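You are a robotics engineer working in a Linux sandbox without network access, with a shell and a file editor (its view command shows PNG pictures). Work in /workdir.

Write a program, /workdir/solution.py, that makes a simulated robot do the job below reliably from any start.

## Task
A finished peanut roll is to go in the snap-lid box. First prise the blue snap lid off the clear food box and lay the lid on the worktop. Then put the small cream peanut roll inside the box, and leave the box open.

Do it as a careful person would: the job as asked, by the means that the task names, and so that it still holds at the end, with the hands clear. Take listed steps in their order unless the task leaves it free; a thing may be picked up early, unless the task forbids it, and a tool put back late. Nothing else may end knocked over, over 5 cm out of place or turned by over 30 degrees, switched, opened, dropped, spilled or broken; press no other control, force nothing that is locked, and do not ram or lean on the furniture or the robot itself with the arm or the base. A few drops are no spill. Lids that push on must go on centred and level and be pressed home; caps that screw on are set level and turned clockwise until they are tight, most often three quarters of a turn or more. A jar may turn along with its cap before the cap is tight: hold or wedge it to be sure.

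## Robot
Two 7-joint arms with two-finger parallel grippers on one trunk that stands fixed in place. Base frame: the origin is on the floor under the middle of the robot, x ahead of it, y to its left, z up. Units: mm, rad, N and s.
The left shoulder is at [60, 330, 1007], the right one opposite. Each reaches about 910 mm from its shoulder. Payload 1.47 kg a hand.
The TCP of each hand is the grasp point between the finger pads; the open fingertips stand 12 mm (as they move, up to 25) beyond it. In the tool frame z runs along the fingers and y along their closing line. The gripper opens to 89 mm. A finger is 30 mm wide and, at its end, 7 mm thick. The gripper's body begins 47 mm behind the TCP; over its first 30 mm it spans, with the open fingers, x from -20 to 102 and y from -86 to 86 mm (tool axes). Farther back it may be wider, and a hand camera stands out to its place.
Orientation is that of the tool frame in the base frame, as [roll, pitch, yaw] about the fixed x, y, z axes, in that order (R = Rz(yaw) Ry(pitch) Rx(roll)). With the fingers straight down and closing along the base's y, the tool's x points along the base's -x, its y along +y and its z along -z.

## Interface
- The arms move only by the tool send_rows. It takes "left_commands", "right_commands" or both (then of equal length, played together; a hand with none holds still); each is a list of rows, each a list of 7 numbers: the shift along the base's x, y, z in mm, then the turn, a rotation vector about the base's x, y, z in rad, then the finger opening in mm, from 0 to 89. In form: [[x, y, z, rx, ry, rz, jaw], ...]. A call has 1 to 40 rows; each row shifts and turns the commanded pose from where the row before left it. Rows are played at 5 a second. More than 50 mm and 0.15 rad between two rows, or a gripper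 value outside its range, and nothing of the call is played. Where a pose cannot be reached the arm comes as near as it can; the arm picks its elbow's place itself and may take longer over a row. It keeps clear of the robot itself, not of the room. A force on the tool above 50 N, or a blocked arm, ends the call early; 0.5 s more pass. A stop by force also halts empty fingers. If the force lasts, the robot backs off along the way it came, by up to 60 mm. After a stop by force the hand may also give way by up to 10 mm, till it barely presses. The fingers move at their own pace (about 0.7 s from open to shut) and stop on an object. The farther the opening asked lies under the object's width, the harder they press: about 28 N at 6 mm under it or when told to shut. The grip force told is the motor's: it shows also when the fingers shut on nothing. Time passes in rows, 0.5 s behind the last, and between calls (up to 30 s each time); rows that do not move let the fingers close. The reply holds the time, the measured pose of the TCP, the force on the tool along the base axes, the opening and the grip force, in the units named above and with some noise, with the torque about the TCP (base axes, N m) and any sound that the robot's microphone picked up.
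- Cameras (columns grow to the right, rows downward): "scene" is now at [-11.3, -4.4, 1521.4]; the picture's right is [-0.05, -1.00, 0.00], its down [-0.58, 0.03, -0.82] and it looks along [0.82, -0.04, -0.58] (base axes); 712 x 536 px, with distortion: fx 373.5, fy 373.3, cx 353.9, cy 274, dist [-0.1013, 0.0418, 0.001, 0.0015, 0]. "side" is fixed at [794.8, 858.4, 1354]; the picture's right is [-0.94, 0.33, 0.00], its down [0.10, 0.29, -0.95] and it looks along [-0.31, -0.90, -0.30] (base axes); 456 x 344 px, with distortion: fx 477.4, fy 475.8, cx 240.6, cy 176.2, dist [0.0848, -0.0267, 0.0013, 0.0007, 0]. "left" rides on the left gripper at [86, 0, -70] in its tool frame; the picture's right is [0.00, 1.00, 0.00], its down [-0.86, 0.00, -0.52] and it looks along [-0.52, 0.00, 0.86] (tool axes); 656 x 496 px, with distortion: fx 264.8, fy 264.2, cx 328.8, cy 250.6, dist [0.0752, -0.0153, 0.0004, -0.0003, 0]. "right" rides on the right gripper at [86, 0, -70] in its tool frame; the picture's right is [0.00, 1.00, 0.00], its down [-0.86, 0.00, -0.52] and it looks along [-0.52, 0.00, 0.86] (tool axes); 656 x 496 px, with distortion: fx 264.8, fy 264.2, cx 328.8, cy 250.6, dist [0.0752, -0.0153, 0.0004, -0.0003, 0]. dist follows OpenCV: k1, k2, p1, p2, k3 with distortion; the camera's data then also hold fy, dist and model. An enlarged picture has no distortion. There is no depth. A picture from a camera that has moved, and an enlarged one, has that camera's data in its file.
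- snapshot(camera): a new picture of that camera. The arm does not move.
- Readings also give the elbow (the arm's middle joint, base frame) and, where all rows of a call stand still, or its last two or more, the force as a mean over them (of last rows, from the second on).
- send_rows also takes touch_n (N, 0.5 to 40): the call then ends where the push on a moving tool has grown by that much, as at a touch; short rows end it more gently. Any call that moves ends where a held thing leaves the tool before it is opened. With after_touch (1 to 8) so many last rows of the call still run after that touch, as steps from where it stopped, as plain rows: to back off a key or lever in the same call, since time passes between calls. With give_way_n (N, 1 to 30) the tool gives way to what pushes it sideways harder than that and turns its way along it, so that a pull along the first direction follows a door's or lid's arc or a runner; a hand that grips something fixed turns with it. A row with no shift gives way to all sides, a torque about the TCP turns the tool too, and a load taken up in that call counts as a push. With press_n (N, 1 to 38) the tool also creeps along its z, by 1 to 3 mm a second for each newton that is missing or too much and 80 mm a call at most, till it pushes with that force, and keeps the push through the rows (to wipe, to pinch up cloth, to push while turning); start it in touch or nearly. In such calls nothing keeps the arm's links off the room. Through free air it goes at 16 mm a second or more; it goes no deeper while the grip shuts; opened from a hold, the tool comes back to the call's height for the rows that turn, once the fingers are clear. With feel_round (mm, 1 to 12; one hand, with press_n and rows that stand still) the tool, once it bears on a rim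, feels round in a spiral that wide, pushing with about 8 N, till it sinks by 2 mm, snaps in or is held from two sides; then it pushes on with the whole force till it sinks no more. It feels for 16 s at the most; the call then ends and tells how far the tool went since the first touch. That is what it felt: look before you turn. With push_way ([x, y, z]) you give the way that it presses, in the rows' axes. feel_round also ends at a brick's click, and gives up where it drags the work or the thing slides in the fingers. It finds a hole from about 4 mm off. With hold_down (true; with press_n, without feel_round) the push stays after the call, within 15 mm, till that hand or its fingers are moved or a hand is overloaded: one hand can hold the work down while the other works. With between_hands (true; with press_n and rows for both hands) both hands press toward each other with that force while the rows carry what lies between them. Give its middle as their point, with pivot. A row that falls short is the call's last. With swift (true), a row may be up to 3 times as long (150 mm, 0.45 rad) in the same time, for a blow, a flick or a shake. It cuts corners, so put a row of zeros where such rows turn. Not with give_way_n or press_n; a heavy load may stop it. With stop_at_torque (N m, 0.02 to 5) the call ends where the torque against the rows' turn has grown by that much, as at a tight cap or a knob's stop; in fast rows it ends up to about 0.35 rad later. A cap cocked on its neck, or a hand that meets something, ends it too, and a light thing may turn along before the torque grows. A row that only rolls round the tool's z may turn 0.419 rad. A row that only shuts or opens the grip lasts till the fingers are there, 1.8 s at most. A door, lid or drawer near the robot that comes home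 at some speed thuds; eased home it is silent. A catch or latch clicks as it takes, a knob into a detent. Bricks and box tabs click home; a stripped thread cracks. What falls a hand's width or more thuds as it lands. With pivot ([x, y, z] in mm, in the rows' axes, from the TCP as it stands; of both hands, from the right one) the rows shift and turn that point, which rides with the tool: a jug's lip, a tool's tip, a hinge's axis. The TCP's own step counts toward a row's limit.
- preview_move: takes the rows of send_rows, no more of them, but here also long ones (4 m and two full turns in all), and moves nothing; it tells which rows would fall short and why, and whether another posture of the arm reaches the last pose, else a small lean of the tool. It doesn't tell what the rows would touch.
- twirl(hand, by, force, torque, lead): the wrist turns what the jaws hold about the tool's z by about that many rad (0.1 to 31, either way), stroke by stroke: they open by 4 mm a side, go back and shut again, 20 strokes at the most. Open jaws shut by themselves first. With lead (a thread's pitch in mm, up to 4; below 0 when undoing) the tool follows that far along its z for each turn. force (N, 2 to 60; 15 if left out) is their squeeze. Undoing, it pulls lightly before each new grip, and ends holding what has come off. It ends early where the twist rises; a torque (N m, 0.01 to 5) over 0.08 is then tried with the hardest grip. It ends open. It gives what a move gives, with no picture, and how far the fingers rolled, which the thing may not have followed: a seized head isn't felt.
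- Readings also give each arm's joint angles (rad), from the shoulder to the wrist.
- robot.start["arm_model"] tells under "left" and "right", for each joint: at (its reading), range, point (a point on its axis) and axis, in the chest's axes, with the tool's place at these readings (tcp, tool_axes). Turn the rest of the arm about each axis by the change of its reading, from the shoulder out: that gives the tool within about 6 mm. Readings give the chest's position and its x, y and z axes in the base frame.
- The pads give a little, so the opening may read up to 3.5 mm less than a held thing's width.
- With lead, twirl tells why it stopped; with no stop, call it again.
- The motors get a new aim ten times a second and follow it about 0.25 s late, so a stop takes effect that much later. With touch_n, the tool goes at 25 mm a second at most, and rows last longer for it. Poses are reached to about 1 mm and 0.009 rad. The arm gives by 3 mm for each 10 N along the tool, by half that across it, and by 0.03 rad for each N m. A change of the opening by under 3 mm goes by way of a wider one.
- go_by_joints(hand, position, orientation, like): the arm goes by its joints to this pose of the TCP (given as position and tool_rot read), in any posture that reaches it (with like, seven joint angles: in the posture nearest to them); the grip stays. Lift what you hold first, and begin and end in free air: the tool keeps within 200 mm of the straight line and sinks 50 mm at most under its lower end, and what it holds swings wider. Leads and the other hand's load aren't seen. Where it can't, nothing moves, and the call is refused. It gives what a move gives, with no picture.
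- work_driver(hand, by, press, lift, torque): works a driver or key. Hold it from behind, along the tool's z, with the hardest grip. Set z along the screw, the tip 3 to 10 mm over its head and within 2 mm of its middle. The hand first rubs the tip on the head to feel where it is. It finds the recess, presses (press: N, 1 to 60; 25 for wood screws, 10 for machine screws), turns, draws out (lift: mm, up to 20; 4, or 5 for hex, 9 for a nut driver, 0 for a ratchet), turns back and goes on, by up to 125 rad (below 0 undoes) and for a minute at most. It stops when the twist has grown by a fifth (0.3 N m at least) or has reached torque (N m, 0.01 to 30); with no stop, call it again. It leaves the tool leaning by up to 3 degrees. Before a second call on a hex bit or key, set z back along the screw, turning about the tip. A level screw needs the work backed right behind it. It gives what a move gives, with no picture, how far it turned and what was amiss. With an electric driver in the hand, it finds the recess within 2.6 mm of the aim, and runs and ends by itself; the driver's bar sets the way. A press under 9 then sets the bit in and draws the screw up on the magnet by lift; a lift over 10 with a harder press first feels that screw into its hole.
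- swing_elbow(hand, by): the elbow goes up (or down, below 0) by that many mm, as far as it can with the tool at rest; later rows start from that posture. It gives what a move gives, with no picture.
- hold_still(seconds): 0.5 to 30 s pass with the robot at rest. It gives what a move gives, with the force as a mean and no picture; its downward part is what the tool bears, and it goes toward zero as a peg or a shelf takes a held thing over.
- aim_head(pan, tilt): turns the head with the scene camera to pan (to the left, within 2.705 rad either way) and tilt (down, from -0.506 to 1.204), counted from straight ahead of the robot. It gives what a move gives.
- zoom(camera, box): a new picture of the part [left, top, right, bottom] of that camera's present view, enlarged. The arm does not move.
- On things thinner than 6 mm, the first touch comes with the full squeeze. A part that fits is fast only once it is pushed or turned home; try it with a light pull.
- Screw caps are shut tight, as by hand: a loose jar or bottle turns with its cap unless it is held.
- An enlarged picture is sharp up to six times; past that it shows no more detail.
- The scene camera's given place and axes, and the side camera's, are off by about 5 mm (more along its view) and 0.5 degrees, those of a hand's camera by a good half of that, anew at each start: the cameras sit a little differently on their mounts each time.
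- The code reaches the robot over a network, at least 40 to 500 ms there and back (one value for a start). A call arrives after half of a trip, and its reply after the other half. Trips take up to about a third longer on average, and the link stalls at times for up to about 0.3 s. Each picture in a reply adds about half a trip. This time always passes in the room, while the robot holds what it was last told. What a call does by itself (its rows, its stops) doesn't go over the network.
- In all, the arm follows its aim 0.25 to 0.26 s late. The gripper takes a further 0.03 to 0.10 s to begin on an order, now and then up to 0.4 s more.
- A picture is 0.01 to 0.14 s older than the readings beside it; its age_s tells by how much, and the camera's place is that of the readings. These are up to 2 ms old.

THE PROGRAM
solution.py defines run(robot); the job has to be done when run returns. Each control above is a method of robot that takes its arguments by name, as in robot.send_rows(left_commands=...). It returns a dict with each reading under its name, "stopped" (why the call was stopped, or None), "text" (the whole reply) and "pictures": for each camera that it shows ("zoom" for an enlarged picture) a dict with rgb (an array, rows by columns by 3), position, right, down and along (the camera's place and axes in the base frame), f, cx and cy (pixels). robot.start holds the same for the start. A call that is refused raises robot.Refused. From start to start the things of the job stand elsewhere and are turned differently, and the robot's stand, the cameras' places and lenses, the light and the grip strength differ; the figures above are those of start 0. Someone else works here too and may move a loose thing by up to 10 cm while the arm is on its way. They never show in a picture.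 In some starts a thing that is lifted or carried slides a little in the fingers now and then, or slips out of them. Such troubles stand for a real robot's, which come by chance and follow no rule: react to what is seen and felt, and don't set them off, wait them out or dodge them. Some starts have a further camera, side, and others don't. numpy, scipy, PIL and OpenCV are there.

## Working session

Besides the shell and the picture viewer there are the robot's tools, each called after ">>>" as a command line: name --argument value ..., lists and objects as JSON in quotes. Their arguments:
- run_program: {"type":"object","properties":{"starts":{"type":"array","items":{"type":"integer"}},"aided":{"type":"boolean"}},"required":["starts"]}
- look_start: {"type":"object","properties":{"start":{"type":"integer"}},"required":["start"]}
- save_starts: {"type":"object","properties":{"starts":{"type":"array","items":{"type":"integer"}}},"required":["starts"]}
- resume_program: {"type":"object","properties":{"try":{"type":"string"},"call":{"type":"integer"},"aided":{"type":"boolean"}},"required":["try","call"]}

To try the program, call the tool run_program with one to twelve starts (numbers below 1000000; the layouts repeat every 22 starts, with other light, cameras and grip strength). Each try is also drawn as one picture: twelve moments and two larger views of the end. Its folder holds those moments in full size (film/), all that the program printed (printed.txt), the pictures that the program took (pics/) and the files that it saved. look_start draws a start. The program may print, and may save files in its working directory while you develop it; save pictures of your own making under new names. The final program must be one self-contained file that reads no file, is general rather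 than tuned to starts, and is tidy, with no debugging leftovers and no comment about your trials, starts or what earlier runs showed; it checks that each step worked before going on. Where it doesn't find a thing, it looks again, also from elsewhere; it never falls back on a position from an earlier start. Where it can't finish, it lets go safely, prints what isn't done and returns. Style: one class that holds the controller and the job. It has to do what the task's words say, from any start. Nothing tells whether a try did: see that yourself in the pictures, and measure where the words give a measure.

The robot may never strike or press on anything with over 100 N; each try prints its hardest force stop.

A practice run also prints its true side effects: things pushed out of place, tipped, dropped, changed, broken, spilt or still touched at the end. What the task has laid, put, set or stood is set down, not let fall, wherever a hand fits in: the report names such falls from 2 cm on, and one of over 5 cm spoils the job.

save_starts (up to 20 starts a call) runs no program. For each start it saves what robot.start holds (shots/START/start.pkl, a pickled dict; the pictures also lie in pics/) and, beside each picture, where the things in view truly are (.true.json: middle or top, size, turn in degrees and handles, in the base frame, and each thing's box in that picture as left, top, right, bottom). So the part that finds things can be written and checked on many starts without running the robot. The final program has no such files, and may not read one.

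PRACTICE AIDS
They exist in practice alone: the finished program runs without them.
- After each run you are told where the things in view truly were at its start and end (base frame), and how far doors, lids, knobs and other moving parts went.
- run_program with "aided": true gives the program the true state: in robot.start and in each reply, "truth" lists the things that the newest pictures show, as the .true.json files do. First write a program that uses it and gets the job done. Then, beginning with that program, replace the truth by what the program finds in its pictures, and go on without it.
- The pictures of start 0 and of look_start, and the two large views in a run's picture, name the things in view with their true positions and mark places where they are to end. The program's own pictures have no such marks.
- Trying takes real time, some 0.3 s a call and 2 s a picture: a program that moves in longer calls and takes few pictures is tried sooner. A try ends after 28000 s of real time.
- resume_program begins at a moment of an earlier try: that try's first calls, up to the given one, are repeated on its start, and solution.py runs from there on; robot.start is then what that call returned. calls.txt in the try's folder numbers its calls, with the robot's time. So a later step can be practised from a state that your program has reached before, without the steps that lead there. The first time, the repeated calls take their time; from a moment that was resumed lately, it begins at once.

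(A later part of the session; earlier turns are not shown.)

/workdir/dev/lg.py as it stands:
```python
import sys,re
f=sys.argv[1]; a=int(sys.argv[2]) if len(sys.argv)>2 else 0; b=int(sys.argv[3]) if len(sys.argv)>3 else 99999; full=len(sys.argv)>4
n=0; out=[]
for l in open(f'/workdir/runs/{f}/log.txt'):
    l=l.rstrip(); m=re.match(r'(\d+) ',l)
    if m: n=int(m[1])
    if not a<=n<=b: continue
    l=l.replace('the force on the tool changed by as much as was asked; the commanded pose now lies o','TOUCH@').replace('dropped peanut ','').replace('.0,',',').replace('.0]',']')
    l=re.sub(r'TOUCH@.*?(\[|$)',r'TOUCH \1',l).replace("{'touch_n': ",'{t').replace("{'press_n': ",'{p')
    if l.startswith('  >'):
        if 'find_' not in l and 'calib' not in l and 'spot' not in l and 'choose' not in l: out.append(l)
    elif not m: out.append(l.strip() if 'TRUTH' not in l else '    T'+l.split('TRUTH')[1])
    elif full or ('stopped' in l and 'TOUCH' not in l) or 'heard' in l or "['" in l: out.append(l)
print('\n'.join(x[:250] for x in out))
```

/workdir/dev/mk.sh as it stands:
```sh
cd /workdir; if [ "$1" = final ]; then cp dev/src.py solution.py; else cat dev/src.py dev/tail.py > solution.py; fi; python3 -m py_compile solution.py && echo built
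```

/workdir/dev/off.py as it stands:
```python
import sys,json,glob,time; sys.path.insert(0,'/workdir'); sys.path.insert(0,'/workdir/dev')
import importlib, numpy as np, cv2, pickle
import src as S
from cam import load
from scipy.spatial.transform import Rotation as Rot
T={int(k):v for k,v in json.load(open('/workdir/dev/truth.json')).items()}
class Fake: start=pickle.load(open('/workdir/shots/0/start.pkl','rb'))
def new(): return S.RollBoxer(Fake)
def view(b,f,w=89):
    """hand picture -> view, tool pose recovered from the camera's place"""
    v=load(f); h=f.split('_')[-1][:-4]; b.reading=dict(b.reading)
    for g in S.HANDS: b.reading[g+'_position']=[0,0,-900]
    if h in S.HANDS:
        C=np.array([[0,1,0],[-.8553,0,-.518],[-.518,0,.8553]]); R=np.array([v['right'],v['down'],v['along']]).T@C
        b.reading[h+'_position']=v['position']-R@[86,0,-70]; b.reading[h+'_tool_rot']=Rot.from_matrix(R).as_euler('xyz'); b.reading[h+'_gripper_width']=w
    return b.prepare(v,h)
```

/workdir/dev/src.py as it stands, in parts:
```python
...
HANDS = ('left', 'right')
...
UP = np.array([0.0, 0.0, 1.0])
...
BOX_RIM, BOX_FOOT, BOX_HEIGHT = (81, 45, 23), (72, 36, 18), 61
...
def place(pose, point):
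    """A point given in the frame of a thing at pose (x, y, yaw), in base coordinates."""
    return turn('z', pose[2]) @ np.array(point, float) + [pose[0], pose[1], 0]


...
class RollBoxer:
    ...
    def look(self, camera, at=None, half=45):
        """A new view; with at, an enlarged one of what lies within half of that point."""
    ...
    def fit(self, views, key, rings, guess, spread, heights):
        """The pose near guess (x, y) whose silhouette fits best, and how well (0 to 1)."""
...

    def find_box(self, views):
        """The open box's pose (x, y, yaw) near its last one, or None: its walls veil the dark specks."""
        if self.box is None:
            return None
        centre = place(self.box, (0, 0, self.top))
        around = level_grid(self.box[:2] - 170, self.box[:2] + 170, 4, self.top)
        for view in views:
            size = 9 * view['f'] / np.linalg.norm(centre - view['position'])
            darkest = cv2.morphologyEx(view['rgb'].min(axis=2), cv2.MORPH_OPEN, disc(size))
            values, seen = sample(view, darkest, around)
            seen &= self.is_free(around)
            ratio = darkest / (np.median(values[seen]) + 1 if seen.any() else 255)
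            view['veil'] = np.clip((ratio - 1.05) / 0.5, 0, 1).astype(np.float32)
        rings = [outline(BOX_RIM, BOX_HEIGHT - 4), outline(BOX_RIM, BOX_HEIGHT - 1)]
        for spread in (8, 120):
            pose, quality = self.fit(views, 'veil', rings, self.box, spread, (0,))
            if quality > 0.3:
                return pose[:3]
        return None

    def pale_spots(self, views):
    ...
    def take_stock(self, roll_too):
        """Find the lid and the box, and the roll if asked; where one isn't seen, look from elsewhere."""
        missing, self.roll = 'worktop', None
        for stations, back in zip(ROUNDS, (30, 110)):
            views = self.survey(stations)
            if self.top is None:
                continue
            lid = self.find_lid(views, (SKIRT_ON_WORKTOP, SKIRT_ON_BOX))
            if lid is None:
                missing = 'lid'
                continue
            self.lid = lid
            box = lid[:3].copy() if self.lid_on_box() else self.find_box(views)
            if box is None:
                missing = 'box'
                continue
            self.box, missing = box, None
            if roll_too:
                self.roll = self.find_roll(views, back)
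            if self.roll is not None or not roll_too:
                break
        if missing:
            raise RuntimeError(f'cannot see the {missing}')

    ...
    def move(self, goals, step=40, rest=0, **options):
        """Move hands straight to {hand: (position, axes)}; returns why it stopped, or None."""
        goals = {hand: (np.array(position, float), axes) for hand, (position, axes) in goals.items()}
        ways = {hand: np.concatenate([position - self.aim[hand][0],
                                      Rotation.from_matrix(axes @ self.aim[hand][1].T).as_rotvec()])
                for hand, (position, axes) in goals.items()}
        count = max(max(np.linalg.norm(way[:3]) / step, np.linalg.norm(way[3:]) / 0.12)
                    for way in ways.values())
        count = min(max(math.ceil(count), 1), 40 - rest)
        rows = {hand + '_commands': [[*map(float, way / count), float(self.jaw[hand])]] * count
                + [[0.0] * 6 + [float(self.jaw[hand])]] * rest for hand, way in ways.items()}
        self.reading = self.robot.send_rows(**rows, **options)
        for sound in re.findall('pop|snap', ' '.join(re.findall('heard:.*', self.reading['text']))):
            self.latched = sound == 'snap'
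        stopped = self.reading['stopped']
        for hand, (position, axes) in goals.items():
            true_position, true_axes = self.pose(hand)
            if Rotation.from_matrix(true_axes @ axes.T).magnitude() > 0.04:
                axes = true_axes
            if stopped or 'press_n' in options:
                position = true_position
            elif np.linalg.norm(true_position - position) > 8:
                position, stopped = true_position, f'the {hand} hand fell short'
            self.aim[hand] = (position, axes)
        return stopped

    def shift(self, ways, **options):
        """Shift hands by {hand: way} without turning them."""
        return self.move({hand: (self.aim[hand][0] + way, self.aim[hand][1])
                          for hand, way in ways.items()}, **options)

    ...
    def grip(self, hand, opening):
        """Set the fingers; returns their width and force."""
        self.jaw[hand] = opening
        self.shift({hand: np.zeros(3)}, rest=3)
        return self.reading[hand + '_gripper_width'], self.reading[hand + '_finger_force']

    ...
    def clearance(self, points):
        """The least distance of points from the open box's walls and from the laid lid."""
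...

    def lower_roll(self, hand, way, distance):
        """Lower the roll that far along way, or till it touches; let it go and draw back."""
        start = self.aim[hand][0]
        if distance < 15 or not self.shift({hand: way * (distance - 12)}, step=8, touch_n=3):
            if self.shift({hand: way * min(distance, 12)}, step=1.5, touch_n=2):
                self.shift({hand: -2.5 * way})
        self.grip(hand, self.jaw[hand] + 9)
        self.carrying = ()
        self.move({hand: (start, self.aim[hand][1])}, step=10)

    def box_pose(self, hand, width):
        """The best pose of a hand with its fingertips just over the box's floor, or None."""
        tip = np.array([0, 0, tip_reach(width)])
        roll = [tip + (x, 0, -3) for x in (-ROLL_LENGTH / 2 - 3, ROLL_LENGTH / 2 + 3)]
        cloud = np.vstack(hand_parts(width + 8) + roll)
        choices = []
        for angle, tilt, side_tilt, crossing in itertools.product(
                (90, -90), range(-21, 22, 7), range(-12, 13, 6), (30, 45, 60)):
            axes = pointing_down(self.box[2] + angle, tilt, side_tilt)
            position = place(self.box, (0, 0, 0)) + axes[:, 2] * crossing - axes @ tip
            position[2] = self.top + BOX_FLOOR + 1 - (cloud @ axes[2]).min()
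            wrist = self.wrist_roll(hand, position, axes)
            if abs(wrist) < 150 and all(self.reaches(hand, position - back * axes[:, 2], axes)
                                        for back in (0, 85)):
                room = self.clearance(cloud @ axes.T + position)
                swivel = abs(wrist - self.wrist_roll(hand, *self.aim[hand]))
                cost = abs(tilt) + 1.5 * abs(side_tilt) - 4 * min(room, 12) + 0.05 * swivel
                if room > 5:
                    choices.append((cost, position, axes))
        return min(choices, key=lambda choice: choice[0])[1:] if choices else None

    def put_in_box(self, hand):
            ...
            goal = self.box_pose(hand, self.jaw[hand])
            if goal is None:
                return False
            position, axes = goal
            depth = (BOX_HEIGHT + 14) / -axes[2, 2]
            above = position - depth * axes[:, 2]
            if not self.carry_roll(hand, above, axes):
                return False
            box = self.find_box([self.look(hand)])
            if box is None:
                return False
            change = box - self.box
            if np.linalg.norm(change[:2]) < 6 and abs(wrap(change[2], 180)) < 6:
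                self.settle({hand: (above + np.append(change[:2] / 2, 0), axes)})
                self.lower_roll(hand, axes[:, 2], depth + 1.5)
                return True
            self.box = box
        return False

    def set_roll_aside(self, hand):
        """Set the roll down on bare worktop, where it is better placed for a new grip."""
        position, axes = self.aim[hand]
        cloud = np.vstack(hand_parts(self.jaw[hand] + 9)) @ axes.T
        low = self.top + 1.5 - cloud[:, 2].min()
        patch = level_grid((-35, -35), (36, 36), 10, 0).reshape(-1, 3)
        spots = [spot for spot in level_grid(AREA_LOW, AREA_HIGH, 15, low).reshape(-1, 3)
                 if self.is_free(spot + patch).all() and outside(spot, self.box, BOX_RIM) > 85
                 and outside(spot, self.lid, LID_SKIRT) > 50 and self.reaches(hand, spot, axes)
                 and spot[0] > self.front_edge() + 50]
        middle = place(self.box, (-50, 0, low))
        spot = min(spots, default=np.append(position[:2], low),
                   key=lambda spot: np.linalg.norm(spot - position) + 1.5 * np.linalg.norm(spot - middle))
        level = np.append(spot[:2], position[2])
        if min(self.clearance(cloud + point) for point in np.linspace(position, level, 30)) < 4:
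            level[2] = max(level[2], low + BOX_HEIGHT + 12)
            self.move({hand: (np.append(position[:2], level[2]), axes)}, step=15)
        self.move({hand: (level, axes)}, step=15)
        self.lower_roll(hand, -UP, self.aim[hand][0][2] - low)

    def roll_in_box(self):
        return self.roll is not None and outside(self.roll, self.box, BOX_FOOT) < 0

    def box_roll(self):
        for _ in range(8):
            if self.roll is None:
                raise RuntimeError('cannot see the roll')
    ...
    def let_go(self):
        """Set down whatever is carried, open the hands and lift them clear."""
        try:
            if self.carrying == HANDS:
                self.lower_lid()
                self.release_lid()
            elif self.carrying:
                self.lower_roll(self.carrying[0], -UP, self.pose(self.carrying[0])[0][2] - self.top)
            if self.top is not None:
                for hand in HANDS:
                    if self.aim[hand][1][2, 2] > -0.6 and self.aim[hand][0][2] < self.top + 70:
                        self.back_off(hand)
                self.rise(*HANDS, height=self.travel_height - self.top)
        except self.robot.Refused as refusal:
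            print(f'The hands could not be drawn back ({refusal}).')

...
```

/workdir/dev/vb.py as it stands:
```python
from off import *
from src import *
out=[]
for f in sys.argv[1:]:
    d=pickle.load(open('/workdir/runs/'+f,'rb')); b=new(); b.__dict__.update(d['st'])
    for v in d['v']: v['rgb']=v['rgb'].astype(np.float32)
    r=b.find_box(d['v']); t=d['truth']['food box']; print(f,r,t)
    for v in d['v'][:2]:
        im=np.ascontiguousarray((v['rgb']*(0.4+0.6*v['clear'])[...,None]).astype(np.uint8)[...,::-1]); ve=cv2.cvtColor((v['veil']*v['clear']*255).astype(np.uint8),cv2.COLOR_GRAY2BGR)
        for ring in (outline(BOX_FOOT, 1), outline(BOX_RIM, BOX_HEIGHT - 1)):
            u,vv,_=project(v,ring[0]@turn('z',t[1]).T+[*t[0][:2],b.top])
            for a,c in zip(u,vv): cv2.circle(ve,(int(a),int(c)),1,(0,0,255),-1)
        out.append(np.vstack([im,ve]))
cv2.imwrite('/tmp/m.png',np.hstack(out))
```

```bash
cd /workdir; python3 - <<'E'
s=open('dev/src.py').read()
def rep(a,b):
    global s
    assert s.count(a)==1,(s.count(a),a)
    s=s.replace(a,b)
rep('''    def find_box(self, views):
        """The open box's pose (x, y, yaw) near its last one, or None: its walls veil the dark specks."""
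''','''    def find_box(self, views, spreads):
        """The open box's pose (x, y, yaw) near its last one, or None: it veils the dark specks."""
''')
rep("np.clip((ratio - 1.05) / 0.5, 0, 1)","np.clip((ratio - 1.05) / 0.35, 0, 1)")
rep('''        for spread in (8, 120):
            pose, quality = self.fit(views, 'veil', rings, self.box, spread, (0,))
            if quality > 0.3:
                return pose[:3]
        return None
''','''        for spread in spreads:
            pose, quality = self.fit(views, 'veil', rings, self.box, spread, (0,))
            if quality > 0.45:
                break
        return pose[:3] if quality > 0.3 else None
''')
rep("self.find_box(views)\n","self.find_box(views, (8, 120))\n")
rep("self.find_box([self.look(hand)])","self.find_box([self.look(camera) for camera in HANDS], (8,))")
a=s.index("    def lower_roll(self"); b=s.index("    def box_pose(self")
s=s[:a]+'''    def lower_roll(self, hand, way, distance, slack=25):
        """Lower the roll that far along way, let it go and draw back; returns whether it did.

        Where it touches more than slack too early, it stays in the fingers.
        """
        start = self.aim[hand][0]
        if distance < 15 or not self.shift({hand: way * (distance - 12)}, step=8, touch_n=3):
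            if self.shift({hand: way * min(distance, 12)}, step=1.5, touch_n=2):
                self.shift({hand: -2.5 * way})
        if (self.aim[hand][0] - start) @ way > distance - slack:
            self.grip(hand, self.jaw[hand] + 9)
            self.carrying = ()
        self.move({hand: (start, self.aim[hand][1])}, step=10)
        return not self.carrying

'''+s[b:]
rep('''                self.lower_roll(hand, axes[:, 2], depth + 1.5)
                return True
''','''                return self.lower_roll(hand, axes[:, 2], depth + 1.5)
''')
a=s.index("        middle = place(self.box, (-50, 0, low))"); b=s.index("    def roll_in_box(self")
s=s[:a]+'''        middle = place(self.box, (-50, 0, low))
        spots.sort(key=lambda spot: np.linalg.norm(spot - position) + 1.5 * np.linalg.norm(spot - middle))
        spots.append(np.append(self.roll[:2], low))
        while spots:
            spot, position = spots[0], self.aim[hand][0]
            level = np.append(spot[:2], position[2])
            if min(self.clearance(cloud + point) for point in np.linspace(position, level, 30)) < 4:
                level[2] = max(level[2], low + BOX_HEIGHT + 12)
                self.move({hand: (np.append(position[:2], level[2]), axes)}, step=15)
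            self.move({hand: (level, axes)}, step=15)
            if self.lower_roll(hand, -UP, self.aim[hand][0][2] - low):
                return
            spots = [other for other in spots if np.linalg.norm(other - spot) > 100]
        raise RuntimeError('there is no room to set the roll down')

'''+s[b:]
rep('''                self.lower_roll(self.carrying[0], -UP, self.pose(self.carrying[0])[0][2] - self.top)
''','''                height = self.pose(self.carrying[0])[0][2] - self.top
                self.lower_roll(self.carrying[0], -UP, height, slack=math.inf)
''')
open('dev/src.py','w').write(s)
E
sed -i 's/r=b.find_box(d\[.v.\])/r=b.find_box(d["v"],*d["a"])/' dev/vb.py
sh dev/mk.sh; python3 dev/lg.py 024_start105 88 170 1 | cut -c1-170
```

```text
built
89 send 141.6 r [468.1, -330.5, 1167.9] F[0.2, 0.2, -0.6] w88.8/0.2
90 send 143.3 l [474.9, 2.2, 1167] F[0.6, 0.8, -0.3] w88.8/0.0
  > measure_roll
< measure_roll [508, 35.2, 0]
< find_roll [508, 35.2, 0]
  > pick_roll
< choose_grasp (np.float64(91.19656654267438), 'left', 37, (90, 0, 0))
93 send 146.4 r [468.8, -330.4, 1167.9] F[0.26, 0.09, -0.11] w88.8/0.0
94 send 147.8 l [507.7, 37.9, 1063.3] F[0, 0.2, 0] w53.1/0.1
95 send 152.2 l [507.9, 36.9, 973.4] F[-0.1, -1, -0.4] w53.1/0.1 {t4}
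  > measure_roll
< measure_roll [507.4, 35.4, 4]
98 send 154.9 l [507.2, 36.2, 938.3] F[0.2, 0.6, -0.1] w53.1/0.1 {t4}
  > measure_roll
< measure_roll [507.8, 35.2, 3]
101 send 156.6 l [506.6, 36, 909.5] F[0.3, 0.4, 1.3] w53.1/0.0
102 send 160.0 l [506.9, 36.2, 892.6] F[-1.1, 0.5, 0.1] w53.1/0.0 {t2} stopped in row 14 (left hand): TOUCH 
103 send 161.3 l [507.1, 36.2, 894.1] F[0, -0.1, 0.5] w43.2/0.5
  > pinch
104 send 162.8 l [507.1, 36.1, 894.6] F[-0.23, 0.12, 1.53] w37.9/0.1
105 send 164.4 l [507.5, 36, 895] F[-0.18, 0.05, 2.64] w33.2/2.2
    T 105 roll [507, 35, 875] -178.0 7
< pinch True
106 send 165.4 l [506.4, 35.9, 907.8] F[0.2, 0.1, 0.1] w33.2/1.6
    T 106 roll [507, 34, 888] -178.0 7
< pick_roll left
  > set_roll_aside
107 send 167.4 l [520.4, 100.5, 908.7] F[-0.4, 0.4, -0.2] w33.2/1.4
    T 107 roll [520, 99, 889] -178.0 7
108 send 169.6 l [520.5, 99.9, 897.1] F[-0.5, 0.5, 0.6] w33.2/1.9 {t2}
    T 108 roll [521, 98, 877] -178.0 7
109 send 171.2 l [520.4, 100, 896.8] F[-0.12, 0.1, -0.04] w42.8/0.1
    T 109 roll [520, 99, 875] -177.0 6
110 send 172.2 l [520.3, 99.8, 909.3] F[0.3, 0.1, -0.8] w42.8/0.1
< set_roll_aside None
111 send 173.8 l [519.5, 101.8, 1070.6] F[-0.3, 0.5, -0.5] w42.8/0.0 r [468.7, -330.1, 1167.8] F[0.6, 0.1, 0.5] w88.8/0.0
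112 send 175.9 l [498.7, 300.5, 1168.4] F[0.3, 0.7, 0] w88.3/0.1 r [498.9, -300.2, 1167.7] F[-0.3, 1, -0.6] w88.8/0.0
115 send 177.8 l [561, 230, 1167.1] F[1, 0.6, 0.6] w88.3/0.2 r [559.1, -230.8, 1167] F[0.3, -0.3, -0.4] w88.8/0.1
118 send 180.2 l [519.8, 120.6, 1167.9] F[0.1, -0.3, -0.1] w88.3/0.1 r [519.2, -121, 1168.3] F[0, 0.9, -0.4] w88.8/0.1
fit blue [579.6, -274.9, -0.5, 9.5] 0.92
< find_lid [579.6, -274.9, -0.5, 9.5]
edge 462
fit veil [530, -44.2, -1, 0] 0.56
< find_box [530, -44.2, -1]
< pale_spots [[518, 100, 875.5], [483, 246, 875.5], [821, -472, 875.5], [697, 33, 875.5], [876, -438, 875.5], [706, 159, 875.5]]
121 send 186.5 l [470.8, 329.8, 1166.5] F[0.2, 0, 0] w88.3/0.1
122 send 188.3 r [500, -16, 1168.4] F[0.4, -0.3, -0.5] w88.8/0.1
  > measure_roll
< measure_roll None
125 send 191.6 r [468.4, -337.1, 1167.8] F[0.3, 0.5, -0.1] w88.8/0.0
126 send 194.6 l [488.5, 64.8, 1167.2] F[0.9, 0.2, -0.7] w88.3/0.0
  > measure_roll
< measure_roll [521.2, 99.7, 4]
< find_roll [521.2, 99.7, 4]
  > pick_roll
< choose_grasp (np.float64(-1.1103512624359624), 'left', 12, (0, 0, 0))
129 send 198.1 r [468.5, -336.8, 1167.7] F[-0.01, 0.05, 0.25] w88.8/0.1
130 send 202.2 l [522, 99.2, 1066.5] F[-0.6, 0.2, 0.3] w28.4/0.0
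131 send 206.6 l [522.3, 100.3, 976.1] F[-0.4, 0.4, 0.2] w28.4/0.0 {t4}
  > measure_roll
< measure_roll [522, 99.5, 0]
134 send 209.2 l [523, 99.4, 941.1] F[-1.5, -0.1, 0.7] w28.4/0.0 {t4}
  > measure_roll
< measure_roll [519.4, 99.7, 0]
137 send 210.9 l [519.9, 99.7, 911.8] F[0.2, 0, 0.5] w28.4/0.2
138 send 214.2 l [520.7, 99.6, 895.3] F[-0.7, -1.9, 1.2] w28.4/0.1 {t2} stopped in row 14 (left hand): TOUCH 
139 send 215.0 l [520.5, 99.6, 896.8] F[-1.3, 0.5, -0.4] w18.5/0.1
  > pinch
140 send 216.3 l [520.3, 99.6, 896.8] F[0.29, -0.14, -0.21] w14.5/0.1
    T 140 roll [520, 99, 875] -178.0 6
141 send 217.7 l [520.4, 99.6, 896.8] F[-0.04, -0.15, 0.05] w10.6/0.9
    T 141 roll [520, 100, 875] -180.0 7
< pinch True
142 send 218.7 l [521.1, 99.5, 911.3] F[-1.1, 0.1, 0] w10.6/1.4
    T 142 roll [521, 100, 889] -180.0 7
< pick_roll left
  > put_in_box
143 send 219.9 l [521.5, 78, 911.2] F[0.7, -0.3, 0.6] w10.6/1.0
    T 143 roll [521, 78, 889] -180.0 7
144 send 221.7 l [522, 78.3, 974.2] F[0.2, -0.2, -0.8] w10.6/1.0
    T 144 roll [522, 78, 952] -180.0 7
145 send 225.8 l [530.6, -43.2, 975.4] F[-0.4, -0.6, -0.2] w10.6/1.0
    T 145 roll [530, -43, 953] 89.0 7
    T 146 roll [531, -43, 953] 89.0 7
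fit veil [528.5, -45.2, -0.5, 0] 0.48
< find_box [528.5, -45.2, -0.5]
147 send 226.9 l [529.5, -44.9, 975.6] F[-1.4, 0, -1.4] w10.6/1.0
    T 147 roll [530, -45, 954] 89.0 7
148 send 230.1 l [529.9, -44.1, 910.9] F[0.2, 0.8, 0.4] w10.6/1.1 {t3}
    T 148 roll [530, -44, 889] 89.0 7
149 send 232.3 l [529.8, -45.1, 899.3] F[-0.1, 0.1, 1.4] w10.6/0.6 {t2}
    T 149 roll [530, -45, 879] 89.0 9
150 send 233.9 l [529.8, -45.1, 899.3] F[0.17, 0.17, 0.6] w19.3/0.1
    T 150 food box [525, -45, 900] 0.0 0
    T 150 roll [527, -45, 879] 89.0 6
151 send 236.0 l [529.1, -45.1, 976.1] F[0.3, -0.5, 0] w19.3/0.0
< put_in_box True
152 send 237.2 l [528.6, -44.5, 1070.2] F[-0.6, -0.1, 0.7] w19.3/0.1 r [468.7, -336.8, 1167.7] F[0.2, 0.5, 0.2] w88.8/0.0
153 send 240.0 l [499.4, 143.7, 1118.8] F[0.4, 0, -0.2] w88.9/0.1
154 send 244.0 l [470.6, 330.7, 1166.8] F[0.1, 0.5, 0] w88.9/0.1
155 send 245.6 l [501.2, 300.2, 1165.8] F[-0.2, 0.2, 0] w88.9/0.0 r [499, -306, 1167.5] F[0.3, -0.4, -1.1] w88.8/0.1
158 send 247.5 l [561.1, 230, 1165.3] F[0.3, 0.3, -0.9] w88.9/0.0 r [559.2, -236.8, 1167.4] F[0.4, -0.5, 0.7] w88.8/0.0
161 send 249.7 l [520.3, 120.5, 1167.7] F[0.3, 0.1, 1.1] w88.9/0.0 r [518.2, -126.8, 1168.5] F[-0.2, 0.3, 0] w88.8/0.1
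fit blue [579.2, -274.5, -0.5, 10.5] 0.92
< find_lid [579.2, -274.5, -0.5, 10.5]
edge 462
fit veil [526, -44.2, -0.5, 0] 0.55
< find_box [526, -44.2, -0.5]
< pale_spots [[482, 246, 875.5], [527, -48, 875.5], [696, 33, 875.5], [820, -473, 875.5], [650, -64, 875.5], [601, 250, 875.5]]
164 send 255.6 l [471, 330.6, 1167.6] F[0.6, -0.3, 0.9] w88.9/0.1
165 send 257.5 r [494.6, -16.1, 1167.9] F[0, -0.5, 0.5] w88.8/0.1
  > measure_roll
< measure_roll [527.6, -43.6, -90]
< find_roll [527.6, -43.6, -90]
```

```bash
cd /workdir; python3 - <<'E'
s=open('dev/src.py').read()
def rep(a,b):
    global s
    assert s.count(a)==1,(s.count(a),a)
    s=s.replace(a,b)
rep("axes[:, 2], depth + 1.5)","axes[:, 2], depth)")
rep('''            if stopped or 'press_n' in options:
                position = true_position
            elif np.linalg.norm(true_position - position) > 8:
                position, stopped = true_position, f'the {hand} hand fell short'
            self.aim[hand] = (position, axes)
''','''            lack = np.linalg.norm(true_position - position)
            if stopped or lack > 4 or 'press_n' in options:
                position = true_position
            if not stopped and lack > 12 and 'press_n' not in options:
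                stopped = f'the {hand} hand fell short'
            self.aim[hand] = (position, axes)
''')
open('dev/src.py','w').write(s)
E
sh dev/mk.sh
```

```text
built
```

>>> run_program --starts '[107,1001,1002,1003,1004,1005,1006,1007,1008,1009,1012,1014]' --aided true

```text
start 107: the program ran to its end; ended at 218 s after 126 calls; force stops 0; side effects: none; picture: runs/025_start107/film.png
truly, at the start (base frame, mm): food box middle [650.0, -183.0, 900.0], turned 0.0 degrees; frying cupboard worktop top [808.0, -280.0, 870.0], turned -90.0 degrees; dropped peanut roll middle [695.0, 90.0, 875.0], turned 88.0 degrees; lid middle [650.0, -183.0, 929.0], turned 0.0 degrees
truly, at the end (base frame, mm): food box middle [651.0, -185.0, 900.0], turned 0.0 degrees; frying cupboard worktop top [808.0, -280.0, 870.0], turned -90.0 degrees; dropped peanut roll middle [657.0, -193.0, 879.0], turned 91.0 degrees; kitchen scale tare button middle [562.0, 445.0, 929.0], slid to -0.0 (shut 0.0, open 2.0); lid middle [631.0, -5.0, 888.0], turned 0.0 degrees; kitchen scale middle [648.0, 500.0, 919.0], turned -90.0 degrees; colander middle [900.0, -300.0, 932.0], turned 0.0 degrees
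truly, parts that move: kitchen scale tare button slides from 0 (shut) to 2 (open) mm: -0 at the start, -0 to -0 on the way, -0 at the end; left frying cupboard door turns from 0 (shut) to 108 (open) degrees: 0 at the start, 0 to 0 on the way, 0 at the end; deep fryer heat dial turns from 270 (shut) to 0 (open) degrees: 270 at the start, 270 to 270 on the way, 270 at the end
Done: the lid lies on the worktop and the roll is in the open box.

start 1001: the program ran to its end; ended at 205 s after 129 calls; force stops 0; side effects: none; picture: runs/025_start1001/film.png
truly, at the start (base frame, mm): food box middle [600.0, -53.0, 900.0], turned 0.0 degrees; frying cupboard worktop top [758.0, -330.0, 870.0], turned -90.0 degrees; dropped peanut roll middle [547.0, -154.0, 875.0], turned -90.0 degrees; lid middle [600.0, -53.0, 929.0], turned 0.0 degrees; kitchen scale tare button middle [512.0, 395.0, 929.0], slid to -0.0 (shut 0.0, open 2.0)
truly, at the end (base frame, mm): food box middle [601.0, -54.0, 900.0], turned 0.0 degrees; frying cupboard worktop top [758.0, -330.0, 870.0], turned -90.0 degrees; dropped peanut roll middle [600.0, -56.0, 879.0], turned -90.0 degrees; kitchen scale tare button middle [512.0, 395.0, 929.0], slid to -0.0 (shut 0.0, open 2.0); kitchen scale middle [598.0, 450.0, 919.0], turned -90.0 degrees; lid middle [599.0, -294.0, 888.0], turned 0.0 degrees
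truly, parts that move: kitchen scale tare button slides from 0 (shut) to 2 (open) mm: -0 at the start, -0 to -0 on the way, -0 at the end; left frying cupboard door turns from 0 (shut) to 108 (open) degrees: 0 at the start, 0 to 0 on the way, 0 at the end; deep fryer heat dial turns from 270 (shut) to 0 (open) degrees: 270 at the start, 270 to 270 on the way, 270 at the end
Done: the lid lies on the worktop and the roll is in the open box.

start 1002: the program ran to its end; ended at 199 s after 130 calls; force stops 0; side effects: none; picture: runs/025_start1002/film.png
truly, at the start (base frame, mm): food box middle [650.0, -134.0, 900.0], turned 0.0 degrees; frying cupboard worktop top [808.0, -230.0, 870.0], turned -90.0 degrees; dropped peanut roll middle [591.0, 41.0, 875.0], turned 58.0 degrees; lid middle [650.0, -134.0, 929.0], turned 0.0 degrees
truly, at the end (base frame, mm): food box middle [651.0, -132.0, 900.0], turned -1.0 degrees; frying cupboard worktop top [808.0, -230.0, 870.0], turned -90.0 degrees; dropped peanut roll middle [660.0, -140.0, 879.0], turned 98.0 degrees; kitchen scale tare button middle [562.0, 495.0, 929.0], slid to -0.0 (shut 0.0, open 2.0); lid middle [634.0, 179.0, 888.0], turned 0.0 degrees; kitchen scale middle [648.0, 550.0, 919.0], turned -90.0 degrees
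truly, parts that move: kitchen scale tare button slides from 0 (shut) to 2 (open) mm: -0 at the start, -0 to -0 on the way, -0 at the end; deep fryer heat dial turns from 270 (shut) to 0 (open) degrees: 270 at the start, 270 to 270 on the way, 270 at the end; left frying cupboard door turns from 0 (shut) to 108 (open) degrees: 0 at the start, 0 to 0 on the way, 0 at the end
Done: the lid lies on the worktop and the roll is in the open box.

start 1003: the program ran to its end; ended at 205 s after 126 calls; force stops 0; side effects: none; picture: runs/025_start1003/film.png
truly, at the start (base frame, mm): food box middle [600.0, -193.0, 900.0], turned 0.0 degrees; frying cupboard worktop top [758.0, -330.0, 870.0], turned -90.0 degrees; dropped peanut roll middle [671.0, -101.0, 875.0], turned 113.0 degrees; lid middle [600.0, -193.0, 929.0], turned 0.0 degrees
truly, at the end (base frame, mm): food box middle [602.0, -194.0, 900.0], turned -1.0 degrees; frying cupboard worktop top [758.0, -330.0, 870.0], turned -90.0 degrees; dropped peanut roll middle [603.0, -193.0, 879.0], turned 89.0 degrees; kitchen scale tare button middle [512.0, 395.0, 929.0], slid to -0.0 (shut 0.0, open 2.0); kitchen scale middle [598.0, 450.0, 919.0], turned -90.0 degrees; lid middle [608.0, 36.0, 888.0], turned 0.0 degrees; colander middle [850.0, -350.0, 932.0], turned 0.0 degrees
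truly, parts that move: kitchen scale tare button slides from 0 (shut) to 2 (open) mm: -0 at the start, -0 to -0 on the way, -0 at the end; left frying cupboard door turns from 0 (shut) to 108 (open) degrees: 0 at the start, 0 to 0 on the way, 0 at the end
Done: the lid lies on the worktop and the roll is in the open box.

start 1004: the program ran to its end; ended at 216 s after 128 calls; force stops 0; side effects: none; picture: runs/025_start1004/film.png
truly, at the start (base frame, mm): food box middle [600.0, -82.0, 900.0], turned 0.0 degrees; frying cupboard worktop top [758.0, -230.0, 870.0], turned -90.0 degrees; dropped peanut roll middle [649.0, 153.0, 875.0], turned 21.0 degrees; lid middle [600.0, -82.0, 929.0], turned 0.0 degrees
truly, at the end (base frame, mm): food box middle [601.0, -77.0, 900.0], turned 0.0 degrees; frying cupboard worktop top [758.0, -230.0, 870.0], turned -90.0 degrees; dropped peanut roll middle [607.0, -76.0, 879.0], turned 91.0 degrees; kitchen scale tare button middle [512.0, 495.0, 929.0], slid to -0.0 (shut 0.0, open 2.0); lid middle [581.0, -267.0, 888.0], turned 0.0 degrees; kitchen scale middle [598.0, 550.0, 919.0], turned -90.0 degrees; colander middle [850.0, -250.0, 932.0], turned 0.0 degrees
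truly, parts that move: kitchen scale tare button slides from 0 (shut) to 2 (open) mm: -0 at the start, -0 to -0 on the way, -0 at the end; deep fryer heat dial turns from 270 (shut) to 0 (open) degrees: 270 at the start, 270 to 270 on the way, 270 at the end; left frying cupboard door turns from 0 (shut) to 108 (open) degrees: 0 at the start, 0 to 0 on the way, 0 at the end
Done: the lid lies on the worktop and the roll is in the open box.

start 1005: the program ran to its end; ended at 200 s after 129 calls; force stops 0; side effects: none; picture: runs/025_start1005/film.png
truly, at the start (base frame, mm): food box middle [600.0, -143.0, 900.0], turned 0.0 degrees; frying cupboard worktop top [758.0, -330.0, 870.0], turned -90.0 degrees; dropped peanut roll middle [563.0, -244.0, 875.0], turned 144.0 degrees; lid middle [600.0, -143.0, 929.0], turned 0.0 degrees; kitchen scale tare button middle [512.0, 395.0, 929.0], slid to -0.0 (shut 0.0, open 2.0)
truly, at the end (base frame, mm): food box middle [600.0, -142.0, 900.0], turned -1.0 degrees; frying cupboard worktop top [758.0, -330.0, 870.0], turned -90.0 degrees; dropped peanut roll middle [600.0, -143.0, 879.0], turned 89.0 degrees; kitchen scale tare button middle [512.0, 395.0, 929.0], slid to -0.0 (shut 0.0, open 2.0); kitchen scale middle [598.0, 450.0, 919.0], turned -90.0 degrees; lid middle [601.0, 68.0, 888.0], turned 0.0 degrees; colander middle [850.0, -350.0, 932.0], turned 0.0 degrees; mint green bowl middle [598.0, 710.0, 944.0], turned 0.0 degrees
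truly, parts that move: kitchen scale tare button slides from 0 (shut) to 2 (open) mm: -0 at the start, -0 to -0 on the way, -0 at the end; left frying cupboard door turns from 0 (shut) to 108 (open) degrees: 0 at the start, 0 to 0 on the way, 0 at the end
Done: the lid lies on the worktop and the roll is in the open box.

start 1006: the program ran to its end; ended at 200 s after 126 calls; force stops 0; side effects: none; picture: runs/025_start1006/film.png
truly, at the start (base frame, mm): food box middle [556.0, -50.0, 900.0], turned 0.0 degrees; frying cupboard worktop top [758.0, -280.0, 870.0], turned -90.0 degrees; dropped peanut roll middle [726.0, 104.0, 875.0], turned -169.0 degrees; lid middle [556.0, -50.0, 929.0], turned 0.0 degrees; kitchen scale tare button middle [512.0, 445.0, 929.0], slid to -0.0 (shut 0.0, open 2.0)
truly, at the end (base frame, mm): food box middle [557.0, -48.0, 900.0], turned -1.0 degrees; frying cupboard worktop top [758.0, -280.0, 870.0], turned -90.0 degrees; dropped peanut roll middle [559.0, -54.0, 879.0], turned -91.0 degrees; kitchen scale tare button middle [512.0, 445.0, 929.0], slid to -0.0 (shut 0.0, open 2.0); kitchen scale middle [598.0, 500.0, 919.0], turned -90.0 degrees; lid middle [576.0, -279.0, 888.0], turned -1.0 degrees
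truly, parts that move: kitchen scale tare button slides from 0 (shut) to 2 (open) mm: -0 at the start, -0 to -0 on the way, -0 at the end; left frying cupboard door turns from 0 (shut) to 108 (open) degrees: 0 at the start, 0 to 0 on the way, 0 at the end; deep fryer heat dial turns from 270 (shut) to 0 (open) degrees: 270 at the start, 270 to 270 on the way, 270 at the end
Done: the lid lies on the worktop and the roll is in the open box.

start 1007: the program ran to its end; ended at 216 s after 135 calls; force stops 0; side effects: none; picture: runs/025_start1007/film.png
truly, at the start (base frame, mm): food box middle [527.0, -50.0, 900.0], turned 0.0 degrees; frying cupboard worktop top [758.0, -280.0, 870.0], turned -90.0 degrees; dropped peanut roll middle [507.0, 35.0, 875.0], turned -179.0 degrees; lid middle [527.0, -50.0, 929.0], turned 0.0 degrees
truly, at the end (base frame, mm): food box middle [529.0, -51.0, 900.0], turned 1.0 degrees; frying cupboard worktop top [758.0, -280.0, 870.0], turned -90.0 degrees; dropped peanut roll middle [530.0, -49.0, 879.0], turned -134.0 degrees; kitchen scale tare button middle [512.0, 445.0, 929.0], slid to -0.0 (shut 0.0, open 2.0); kitchen scale middle [598.0, 500.0, 919.0], turned -90.0 degrees; lid middle [571.0, -281.0, 888.0], turned 0.0 degrees
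truly, parts that move: kitchen scale tare button slides from 0 (shut) to 2 (open) mm: -0 at the start, -0 to -0 on the way, -0 at the end; left frying cupboard door turns from 0 (shut) to 108 (open) degrees: 0 at the start, 0 to 0 on the way, 0 at the end; deep fryer heat dial turns from 270 (shut) to 0 (open) degrees: 270 at the start, 270 to 270 on the way, 270 at the end
Done: the lid lies on the worktop and the roll is in the open box.

start 1008: the program ran to its end; ended at 202 s after 125 calls; force stops 0; side effects: none; picture: runs/025_start1008/film.png
truly, at the start (base frame, mm): food box middle [600.0, -153.0, 900.0], turned 0.0 degrees; frying cupboard worktop top [758.0, -230.0, 870.0], turned -90.0 degrees; dropped peanut roll middle [613.0, 72.0, 875.0], turned -162.0 degrees; lid middle [600.0, -153.0, 929.0], turned 0.0 degrees
truly, at the end (base frame, mm): food box middle [601.0, -152.0, 900.0], turned -1.0 degrees; frying cupboard worktop top [758.0, -230.0, 870.0], turned -90.0 degrees; dropped peanut roll middle [601.0, -155.0, 879.0], turned -89.0 degrees; kitchen scale tare button middle [512.0, 495.0, 929.0], slid to -0.0 (shut 0.0, open 2.0); lid middle [568.0, -332.0, 888.0], turned -1.0 degrees; kitchen scale middle [598.0, 550.0, 919.0], turned -90.0 degrees
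truly, parts that move: kitchen scale tare button slides from 0 (shut) to 2 (open) mm: -0 at the start, -0 to -0 on the way, -0 at the end; deep fryer heat dial turns from 270 (shut) to 0 (open) degrees: 270 at the start, 270 to 270 on the way, 270 at the end; left frying cupboard door turns from 0 (shut) to 108 (open) degrees: 0 at the start, 0 to 0 on the way, 0 at the end; right frying cupboard door turns from 0 (shut) to 108 (open) degrees: 0 at the start, 0 to 0 on the way, 0 at the end
Done: the lid lies on the worktop and the roll is in the open box.

start 1009: the program ran to its end; ended at 256 s after 149 calls; force stops 0; side effects: none; picture: runs/025_start1009/film.png
truly, at the start (base frame, mm): food box middle [650.0, -183.0, 900.0], turned 0.0 degrees; frying cupboard worktop top [808.0, -280.0, 870.0], turned -90.0 degrees; dropped peanut roll middle [695.0, 90.0, 875.0], turned 88.0 degrees; lid middle [650.0, -183.0, 929.0], turned 0.0 degrees
truly, at the end (base frame, mm): food box middle [651.0, -183.0, 900.0], turned -1.0 degrees; frying cupboard worktop top [808.0, -280.0, 870.0], turned -90.0 degrees; dropped peanut roll middle [658.0, -189.0, 879.0], turned 93.0 degrees; kitchen scale tare button middle [562.0, 445.0, 929.0], slid to -0.0 (shut 0.0, open 2.0); lid middle [641.0, -2.0, 888.0], turned 0.0 degrees; kitchen scale middle [648.0, 500.0, 919.0], turned -90.0 degrees; colander middle [900.0, -300.0, 932.0], turned 0.0 degrees
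truly, parts that move: kitchen scale tare button slides from 0 (shut) to 2 (open) mm: -0 at the start, -0 to -0 on the way, -0 at the end; left frying cupboard door turns from 0 (shut) to 108 (open) degrees: 0 at the start, 0 to 0 on the way, 0 at the end; deep fryer heat dial turns from 270 (shut) to 0 (open) degrees: 270 at the start, 270 to 270 on the way, 270 at the end
Done: the lid lies on the worktop and the roll is in the open box.

start 1012: the program ran to its end; ended at 214 s after 128 calls; force stops 0; side effects: none; picture: runs/025_start1012/film.png
truly, at the start (base frame, mm): food box middle [600.0, -177.0, 900.0], turned 0.0 degrees; frying cupboard worktop top [758.0, -280.0, 870.0], turned -90.0 degrees; dropped peanut roll middle [511.0, 70.0, 875.0], turned 111.0 degrees; lid middle [600.0, -177.0, 929.0], turned 0.0 degrees
truly, at the end (base frame, mm): food box middle [602.0, -175.0, 900.0], turned -1.0 degrees; frying cupboard worktop top [758.0, -280.0, 870.0], turned -90.0 degrees; dropped peanut roll middle [612.0, -181.0, 879.0], turned 93.0 degrees; kitchen scale tare button middle [512.0, 445.0, 929.0], slid to -0.0 (shut 0.0, open 2.0); kitchen scale middle [598.0, 500.0, 919.0], turned -90.0 degrees; lid middle [676.0, 54.0, 888.0], turned 0.0 degrees
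truly, parts that move: kitchen scale tare button slides from 0 (shut) to 2 (open) mm: -0 at the start, -0 to -0 on the way, -0 at the end; left frying cupboard door turns from 0 (shut) to 108 (open) degrees: 0 at the start, 0 to 0 on the way, 0 at the end; deep fryer heat dial turns from 270 (shut) to 0 (open) degrees: 270 at the start, 270 to 270 on the way, 270 at the end
Done: the lid lies on the worktop and the roll is in the open box.

start 1014: the program ran to its end; ended at 238 s after 129 calls; force stops 0; side effects: none; picture: runs/025_start1014/film.png
truly, at the start (base frame, mm): food box middle [650.0, 47.0, 900.0], turned 0.0 degrees; frying cupboard worktop top [808.0, -230.0, 870.0], turned -90.0 degrees; dropped peanut roll middle [702.0, 324.0, 875.0], turned 2.0 degrees; lid middle [650.0, 47.0, 929.0], turned 0.0 degrees; kitchen scale tare button middle [562.0, 495.0, 929.0], slid to -0.0 (shut 0.0, open 2.0)
truly, at the end (base frame, mm): food box middle [650.0, 47.0, 900.0], turned 0.0 degrees; frying cupboard worktop top [808.0, -230.0, 870.0], turned -90.0 degrees; dropped peanut roll middle [650.0, 45.0, 879.0], turned -90.0 degrees; lid middle [630.0, -132.0, 888.0], turned -1.0 degrees; deep fryer heat dial middle [641.0, -655.0, 960.0], turned to 270.0 degrees (shut 270.0, open 0.0)
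truly, parts that move: kitchen scale tare button slides from 0 (shut) to 2 (open) mm: -0 at the start, -0 to -0 on the way, -0 at the end; deep fryer heat dial turns from 270 (shut) to 0 (open) degrees: 270 at the start, 270 to 270 on the way, 270 at the end; left frying cupboard door turns from 0 (shut) to 108 (open) degrees: 0 at the start, 0 to 0 on the way, 0 at the end; top sink unit drawer slides from 0 (shut) to 475 (open) mm: 0 at the start, 0 to 0 on the way, 0 at the end
Done: the lid lies on the worktop and the roll is in the open box.
```

```bash
cd /workdir; python3 dev/dist.py '025_*'; for d in runs/025_*; do grep -h "fit veil" $d/log.txt | awk '{printf "%s ",$NF}'; echo; done; python3 dev/lg.py 025_start1009 28 90 1 | cut -c1-170 | grep -v pale_sp | head -70
```

```text
025_start1001 {} []
025_start1002 {} []
025_start1003 {} []
025_start1004 {} []
025_start1005 {} []
025_start1006 {} []
025_start1007 {} []
025_start1008 {} []
025_start1009 {'hold_box': 2} []
025_start1012 {} []
025_start1014 {} []
025_start107 {} []
0.61 0.61 0.62 
0.63 0.59 0.64 
0.64 0.59 0.64 
0.59 0.57 0.6 
0.64 0.56 0.63 
0.62 0.55 0.62 
0.6 0.56 0.62 
0.69 0.61 0.72 
0.61 0.5 0.61 
0.67 0.61 0.67 
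0.58 0.6 0.58 
0.61 0.4 0.61 
28 send 50.5 r [452, -181.9, 1021.5] F[0.4, -0.5, 0.1] w88.5/0.1
29 go_b 54.5 r [470.2, -289.9, 1166.7] F[-0.4, -0.1, -0.4] w88.5/0.0
30 send 57.0 l [499.9, 299.8, 1166.7] F[-0.2, -0.6, -0.6] w88.7/0.1 r [500.7, -299.5, 1166.9] F[0.1, 0.1, 0] w88.5/0.1
33 send 59.7 l [559.2, 228.6, 1166.9] F[0.1, -0.1, 0.5] w88.7/0.1 r [560.1, -229.4, 1167.1] F[0, -0.6, 0.3] w88.5/0.1
36 send 62.6 l [519.9, 119.9, 1166.7] F[0, -0.1, -0.5] w88.7/0.0 r [521.6, -119.8, 1166.3] F[-0.1, 0, 0.4] w88.5/0.1
fit blue [650.5, -181.3, 0, 52] 0.89
< find_lid [650.5, -181.3, 0, 52]
edge 516
39 send 66.8 l [469.5, 288.7, 1165.2] F[0.4, 0.4, 0.4] w88.7/0.0 r [469.9, -290.4, 1165.7] F[0.5, -0.1, 0.7] w88.5/0.2
  > hold_box
40 go_b 70.4 r [477.3, -181.3, 1024.3] F[-0.1, 0.1, 0.9] w88.5/0.1
41 send 71.8 r [513, -180.6, 974.8] F[-0.4, 0.3, 0.2] w88.5/0.0
fit blue [648.9, -182.5, 0, 52] 0.83
< find_lid [648.9, -182.5, 0, 52]
43 send 76.3 r [527, -182.5, 895] F[-0.5, 0, -0.3] w88.5/0.1 {t4}
44 send 77.5 r [526.9, -182.5, 895.1] F[-0.04, -0.34, -0.35] w88.5/0.1
fit blue [649.4, -182.3, 0, 52] 0.59
< find_lid [649.4, -182.3, 0, 52]
46 send 79.2 r [541.4, -181.9, 895.7] F[-0.8, -0.5, 0.1] w88.5/0.1
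47 send 81.8 r [586.5, -182.3, 894.4] F[0.1, -0.6, 0.2] w88.5/0.1 {t4}
48 send 83.5 r [586.1, -182.2, 894.6] F[-0.12, 0.09, 0.23] w78.2/27.7
    T 48 food box [651, -182, 900] 0.0 0
    T 48 lid [651, -182, 929] 0.0 0
< hold_box True
  > prise
49 go_b 87.9 l [629.9, -23.9, 1028.1] F[0, -0.2, 0.5] w88.7/0.0
50 send 90.0 l [629.6, -24.1, 1028.1] F[0.2, 0.03, 0.08] w0.0/22.6
51 send 91.6 l [628.8, -78.8, 968.4] F[-1, -0.1, 0.1] w0.0/22.8
fit blue [648.9, -178.4, 0, 52] 0.77
< find_lid [648.9, -178.4, 0, 52]
53 send 95.2 l [628.8, -87.7, 908.9] F[0.1, -0.1, -0.6] w0.0/22.5 {t4}
54 send 97.4 l [629.3, -109.5, 910] F[0.4, 0.9, 0.2] w0.0/23.0 {t2}
55 send 98.3 l [629.2, -109.3, 910] F[0.7, 0.2, -0.3] w0.0/22.4
56 send 99.2 l [629.3, -109.5, 910.9] F[0.4, -0.4, -0.9] w0.0/23.1
57 send 100.2 l [629, -109.3, 911.9] F[0.1, 0, 0.7] w0.0/22.5
58 send 101.1 l [629.4, -109.4, 913.1] F[1, 1, 0.3] w0.0/22.7
59 send 102.1 l [629.4, -109.4, 912.9] F[0, 0.9, 0.3] w0.0/22.9
60 send 103.0 l [628.8, -109.3, 914.2] F[0.4, 0.4, 0.1] w0.0/23.2
61 send 103.9 l [628.9, -109.1, 915.1] F[-0.4, -0.2, 0] w0.0/22.3
62 send 104.9 l [628.7, -109, 915.7] F[0.8, -0.1, 0.2] w0.0/21.9
63 send 105.8 l [628.7, -108.9, 915.9] F[-0.1, -1.2, -0.1] w0.0/22.0
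64 send 106.8 l [628.9, -109, 916.5] F[-0.4, -0.1, 0.4] w0.0/22.2
    T 64 food box [651, -182, 901] 0.0 0
    T 64 lid [651, -183, 930] 0.0 0
65 send 108.5 l [628.9, -109.3, 916.8] F[0.8, 1, 0.6] w0.0/22.2   ['heard: pop']
    T 65 food box [651, -182, 900] 0.0 0
    T 65 lid [650, -182, 931] 0.0 0
66 send 111.1 l [628.4, -79.1, 917.3] F[0.3, -0.3, -0.3] w0.0/22.9
67 send 112.6 l [628.8, -79.2, 1022] F[0.4, -0.2, -0.7] w0.0/22.9
< prise None
68 go_b 117.5 l [469.3, 289.5, 1166.6] F[-0.3, 0, 0.7] w0.0/23.1
69 send 119.3 r [586.1, -182.2, 894.4] F[-0.19, 0.05, 0.07] w88.9/0.1
70 send 121.0 r [523.3, -181.6, 904.9] F[0.2, 0.3, 0.5] w88.9/0.0
71 send 122.3 r [523.7, -181.7, 1021.8] F[0.3, -1.3, 1.5] w88.9/0.0
72 go_b 125.9 r [470.2, -290.7, 1166.8] F[-0.1, 0.3, 0.2] w88.9/0.0
73 send 127.6 l [500, 299.9, 1166.4] F[1.1, -0.3, 0.1] w88.7/0.0 r [499.9, -299.5, 1166.4] F[0.1, 0.7, 0] w88.9/0.1
76 send 130.3 l [559.8, 228.7, 1166.4] F[-1, -0.1, 1.2] w88.7/0.1 r [559.9, -229.3, 1165.6] F[0.2, 0.1, -0.4] w88.9/0.1
79 send 133.2 l [519.4, 119.8, 1167.2] F[0.3, 0.5, 0.2] w88.7/0.0 r [519.3, -120.4, 1166.5] F[-0.2, -0.3, -1] w88.9/0.0
fit blue [650.5, -180.6, 0.5, 53] 0.89
< find_lid [650.5, -180.6, 0.5, 53]
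edge 516
82 send 139.7 r [470.1, -330, 1166.2] F[0.5, -0.5, 1] w88.9/0.2
83 send 141.1 l [578.6, 90.8, 1166.1] F[0, -0.2, 0] w88.7/0.0
  > measure_roll
< measure_roll [695.4, 89.6, -90]
< find_roll [695.4, 89.6, -90]
  > carry_lid
86 send 144.9 l [641.5, -72.5, 1081.4] F[0.1, 0, 0.1] w0.0/22.8 r [644.1, -288.7, 1082.8] F[0.8, 0.4, 0.7] w0.0/22.3
87 send 147.2 l [642.2, -91.6, 991.9] F[0.2, 0, 0.5] w0.0/22.6 r [643.9, -270.7, 992.5] F[-0.4, -0.9, 0.3] w0.0/22.3
fit blue [649.2, -182.7, 0, 53] 0.69
```

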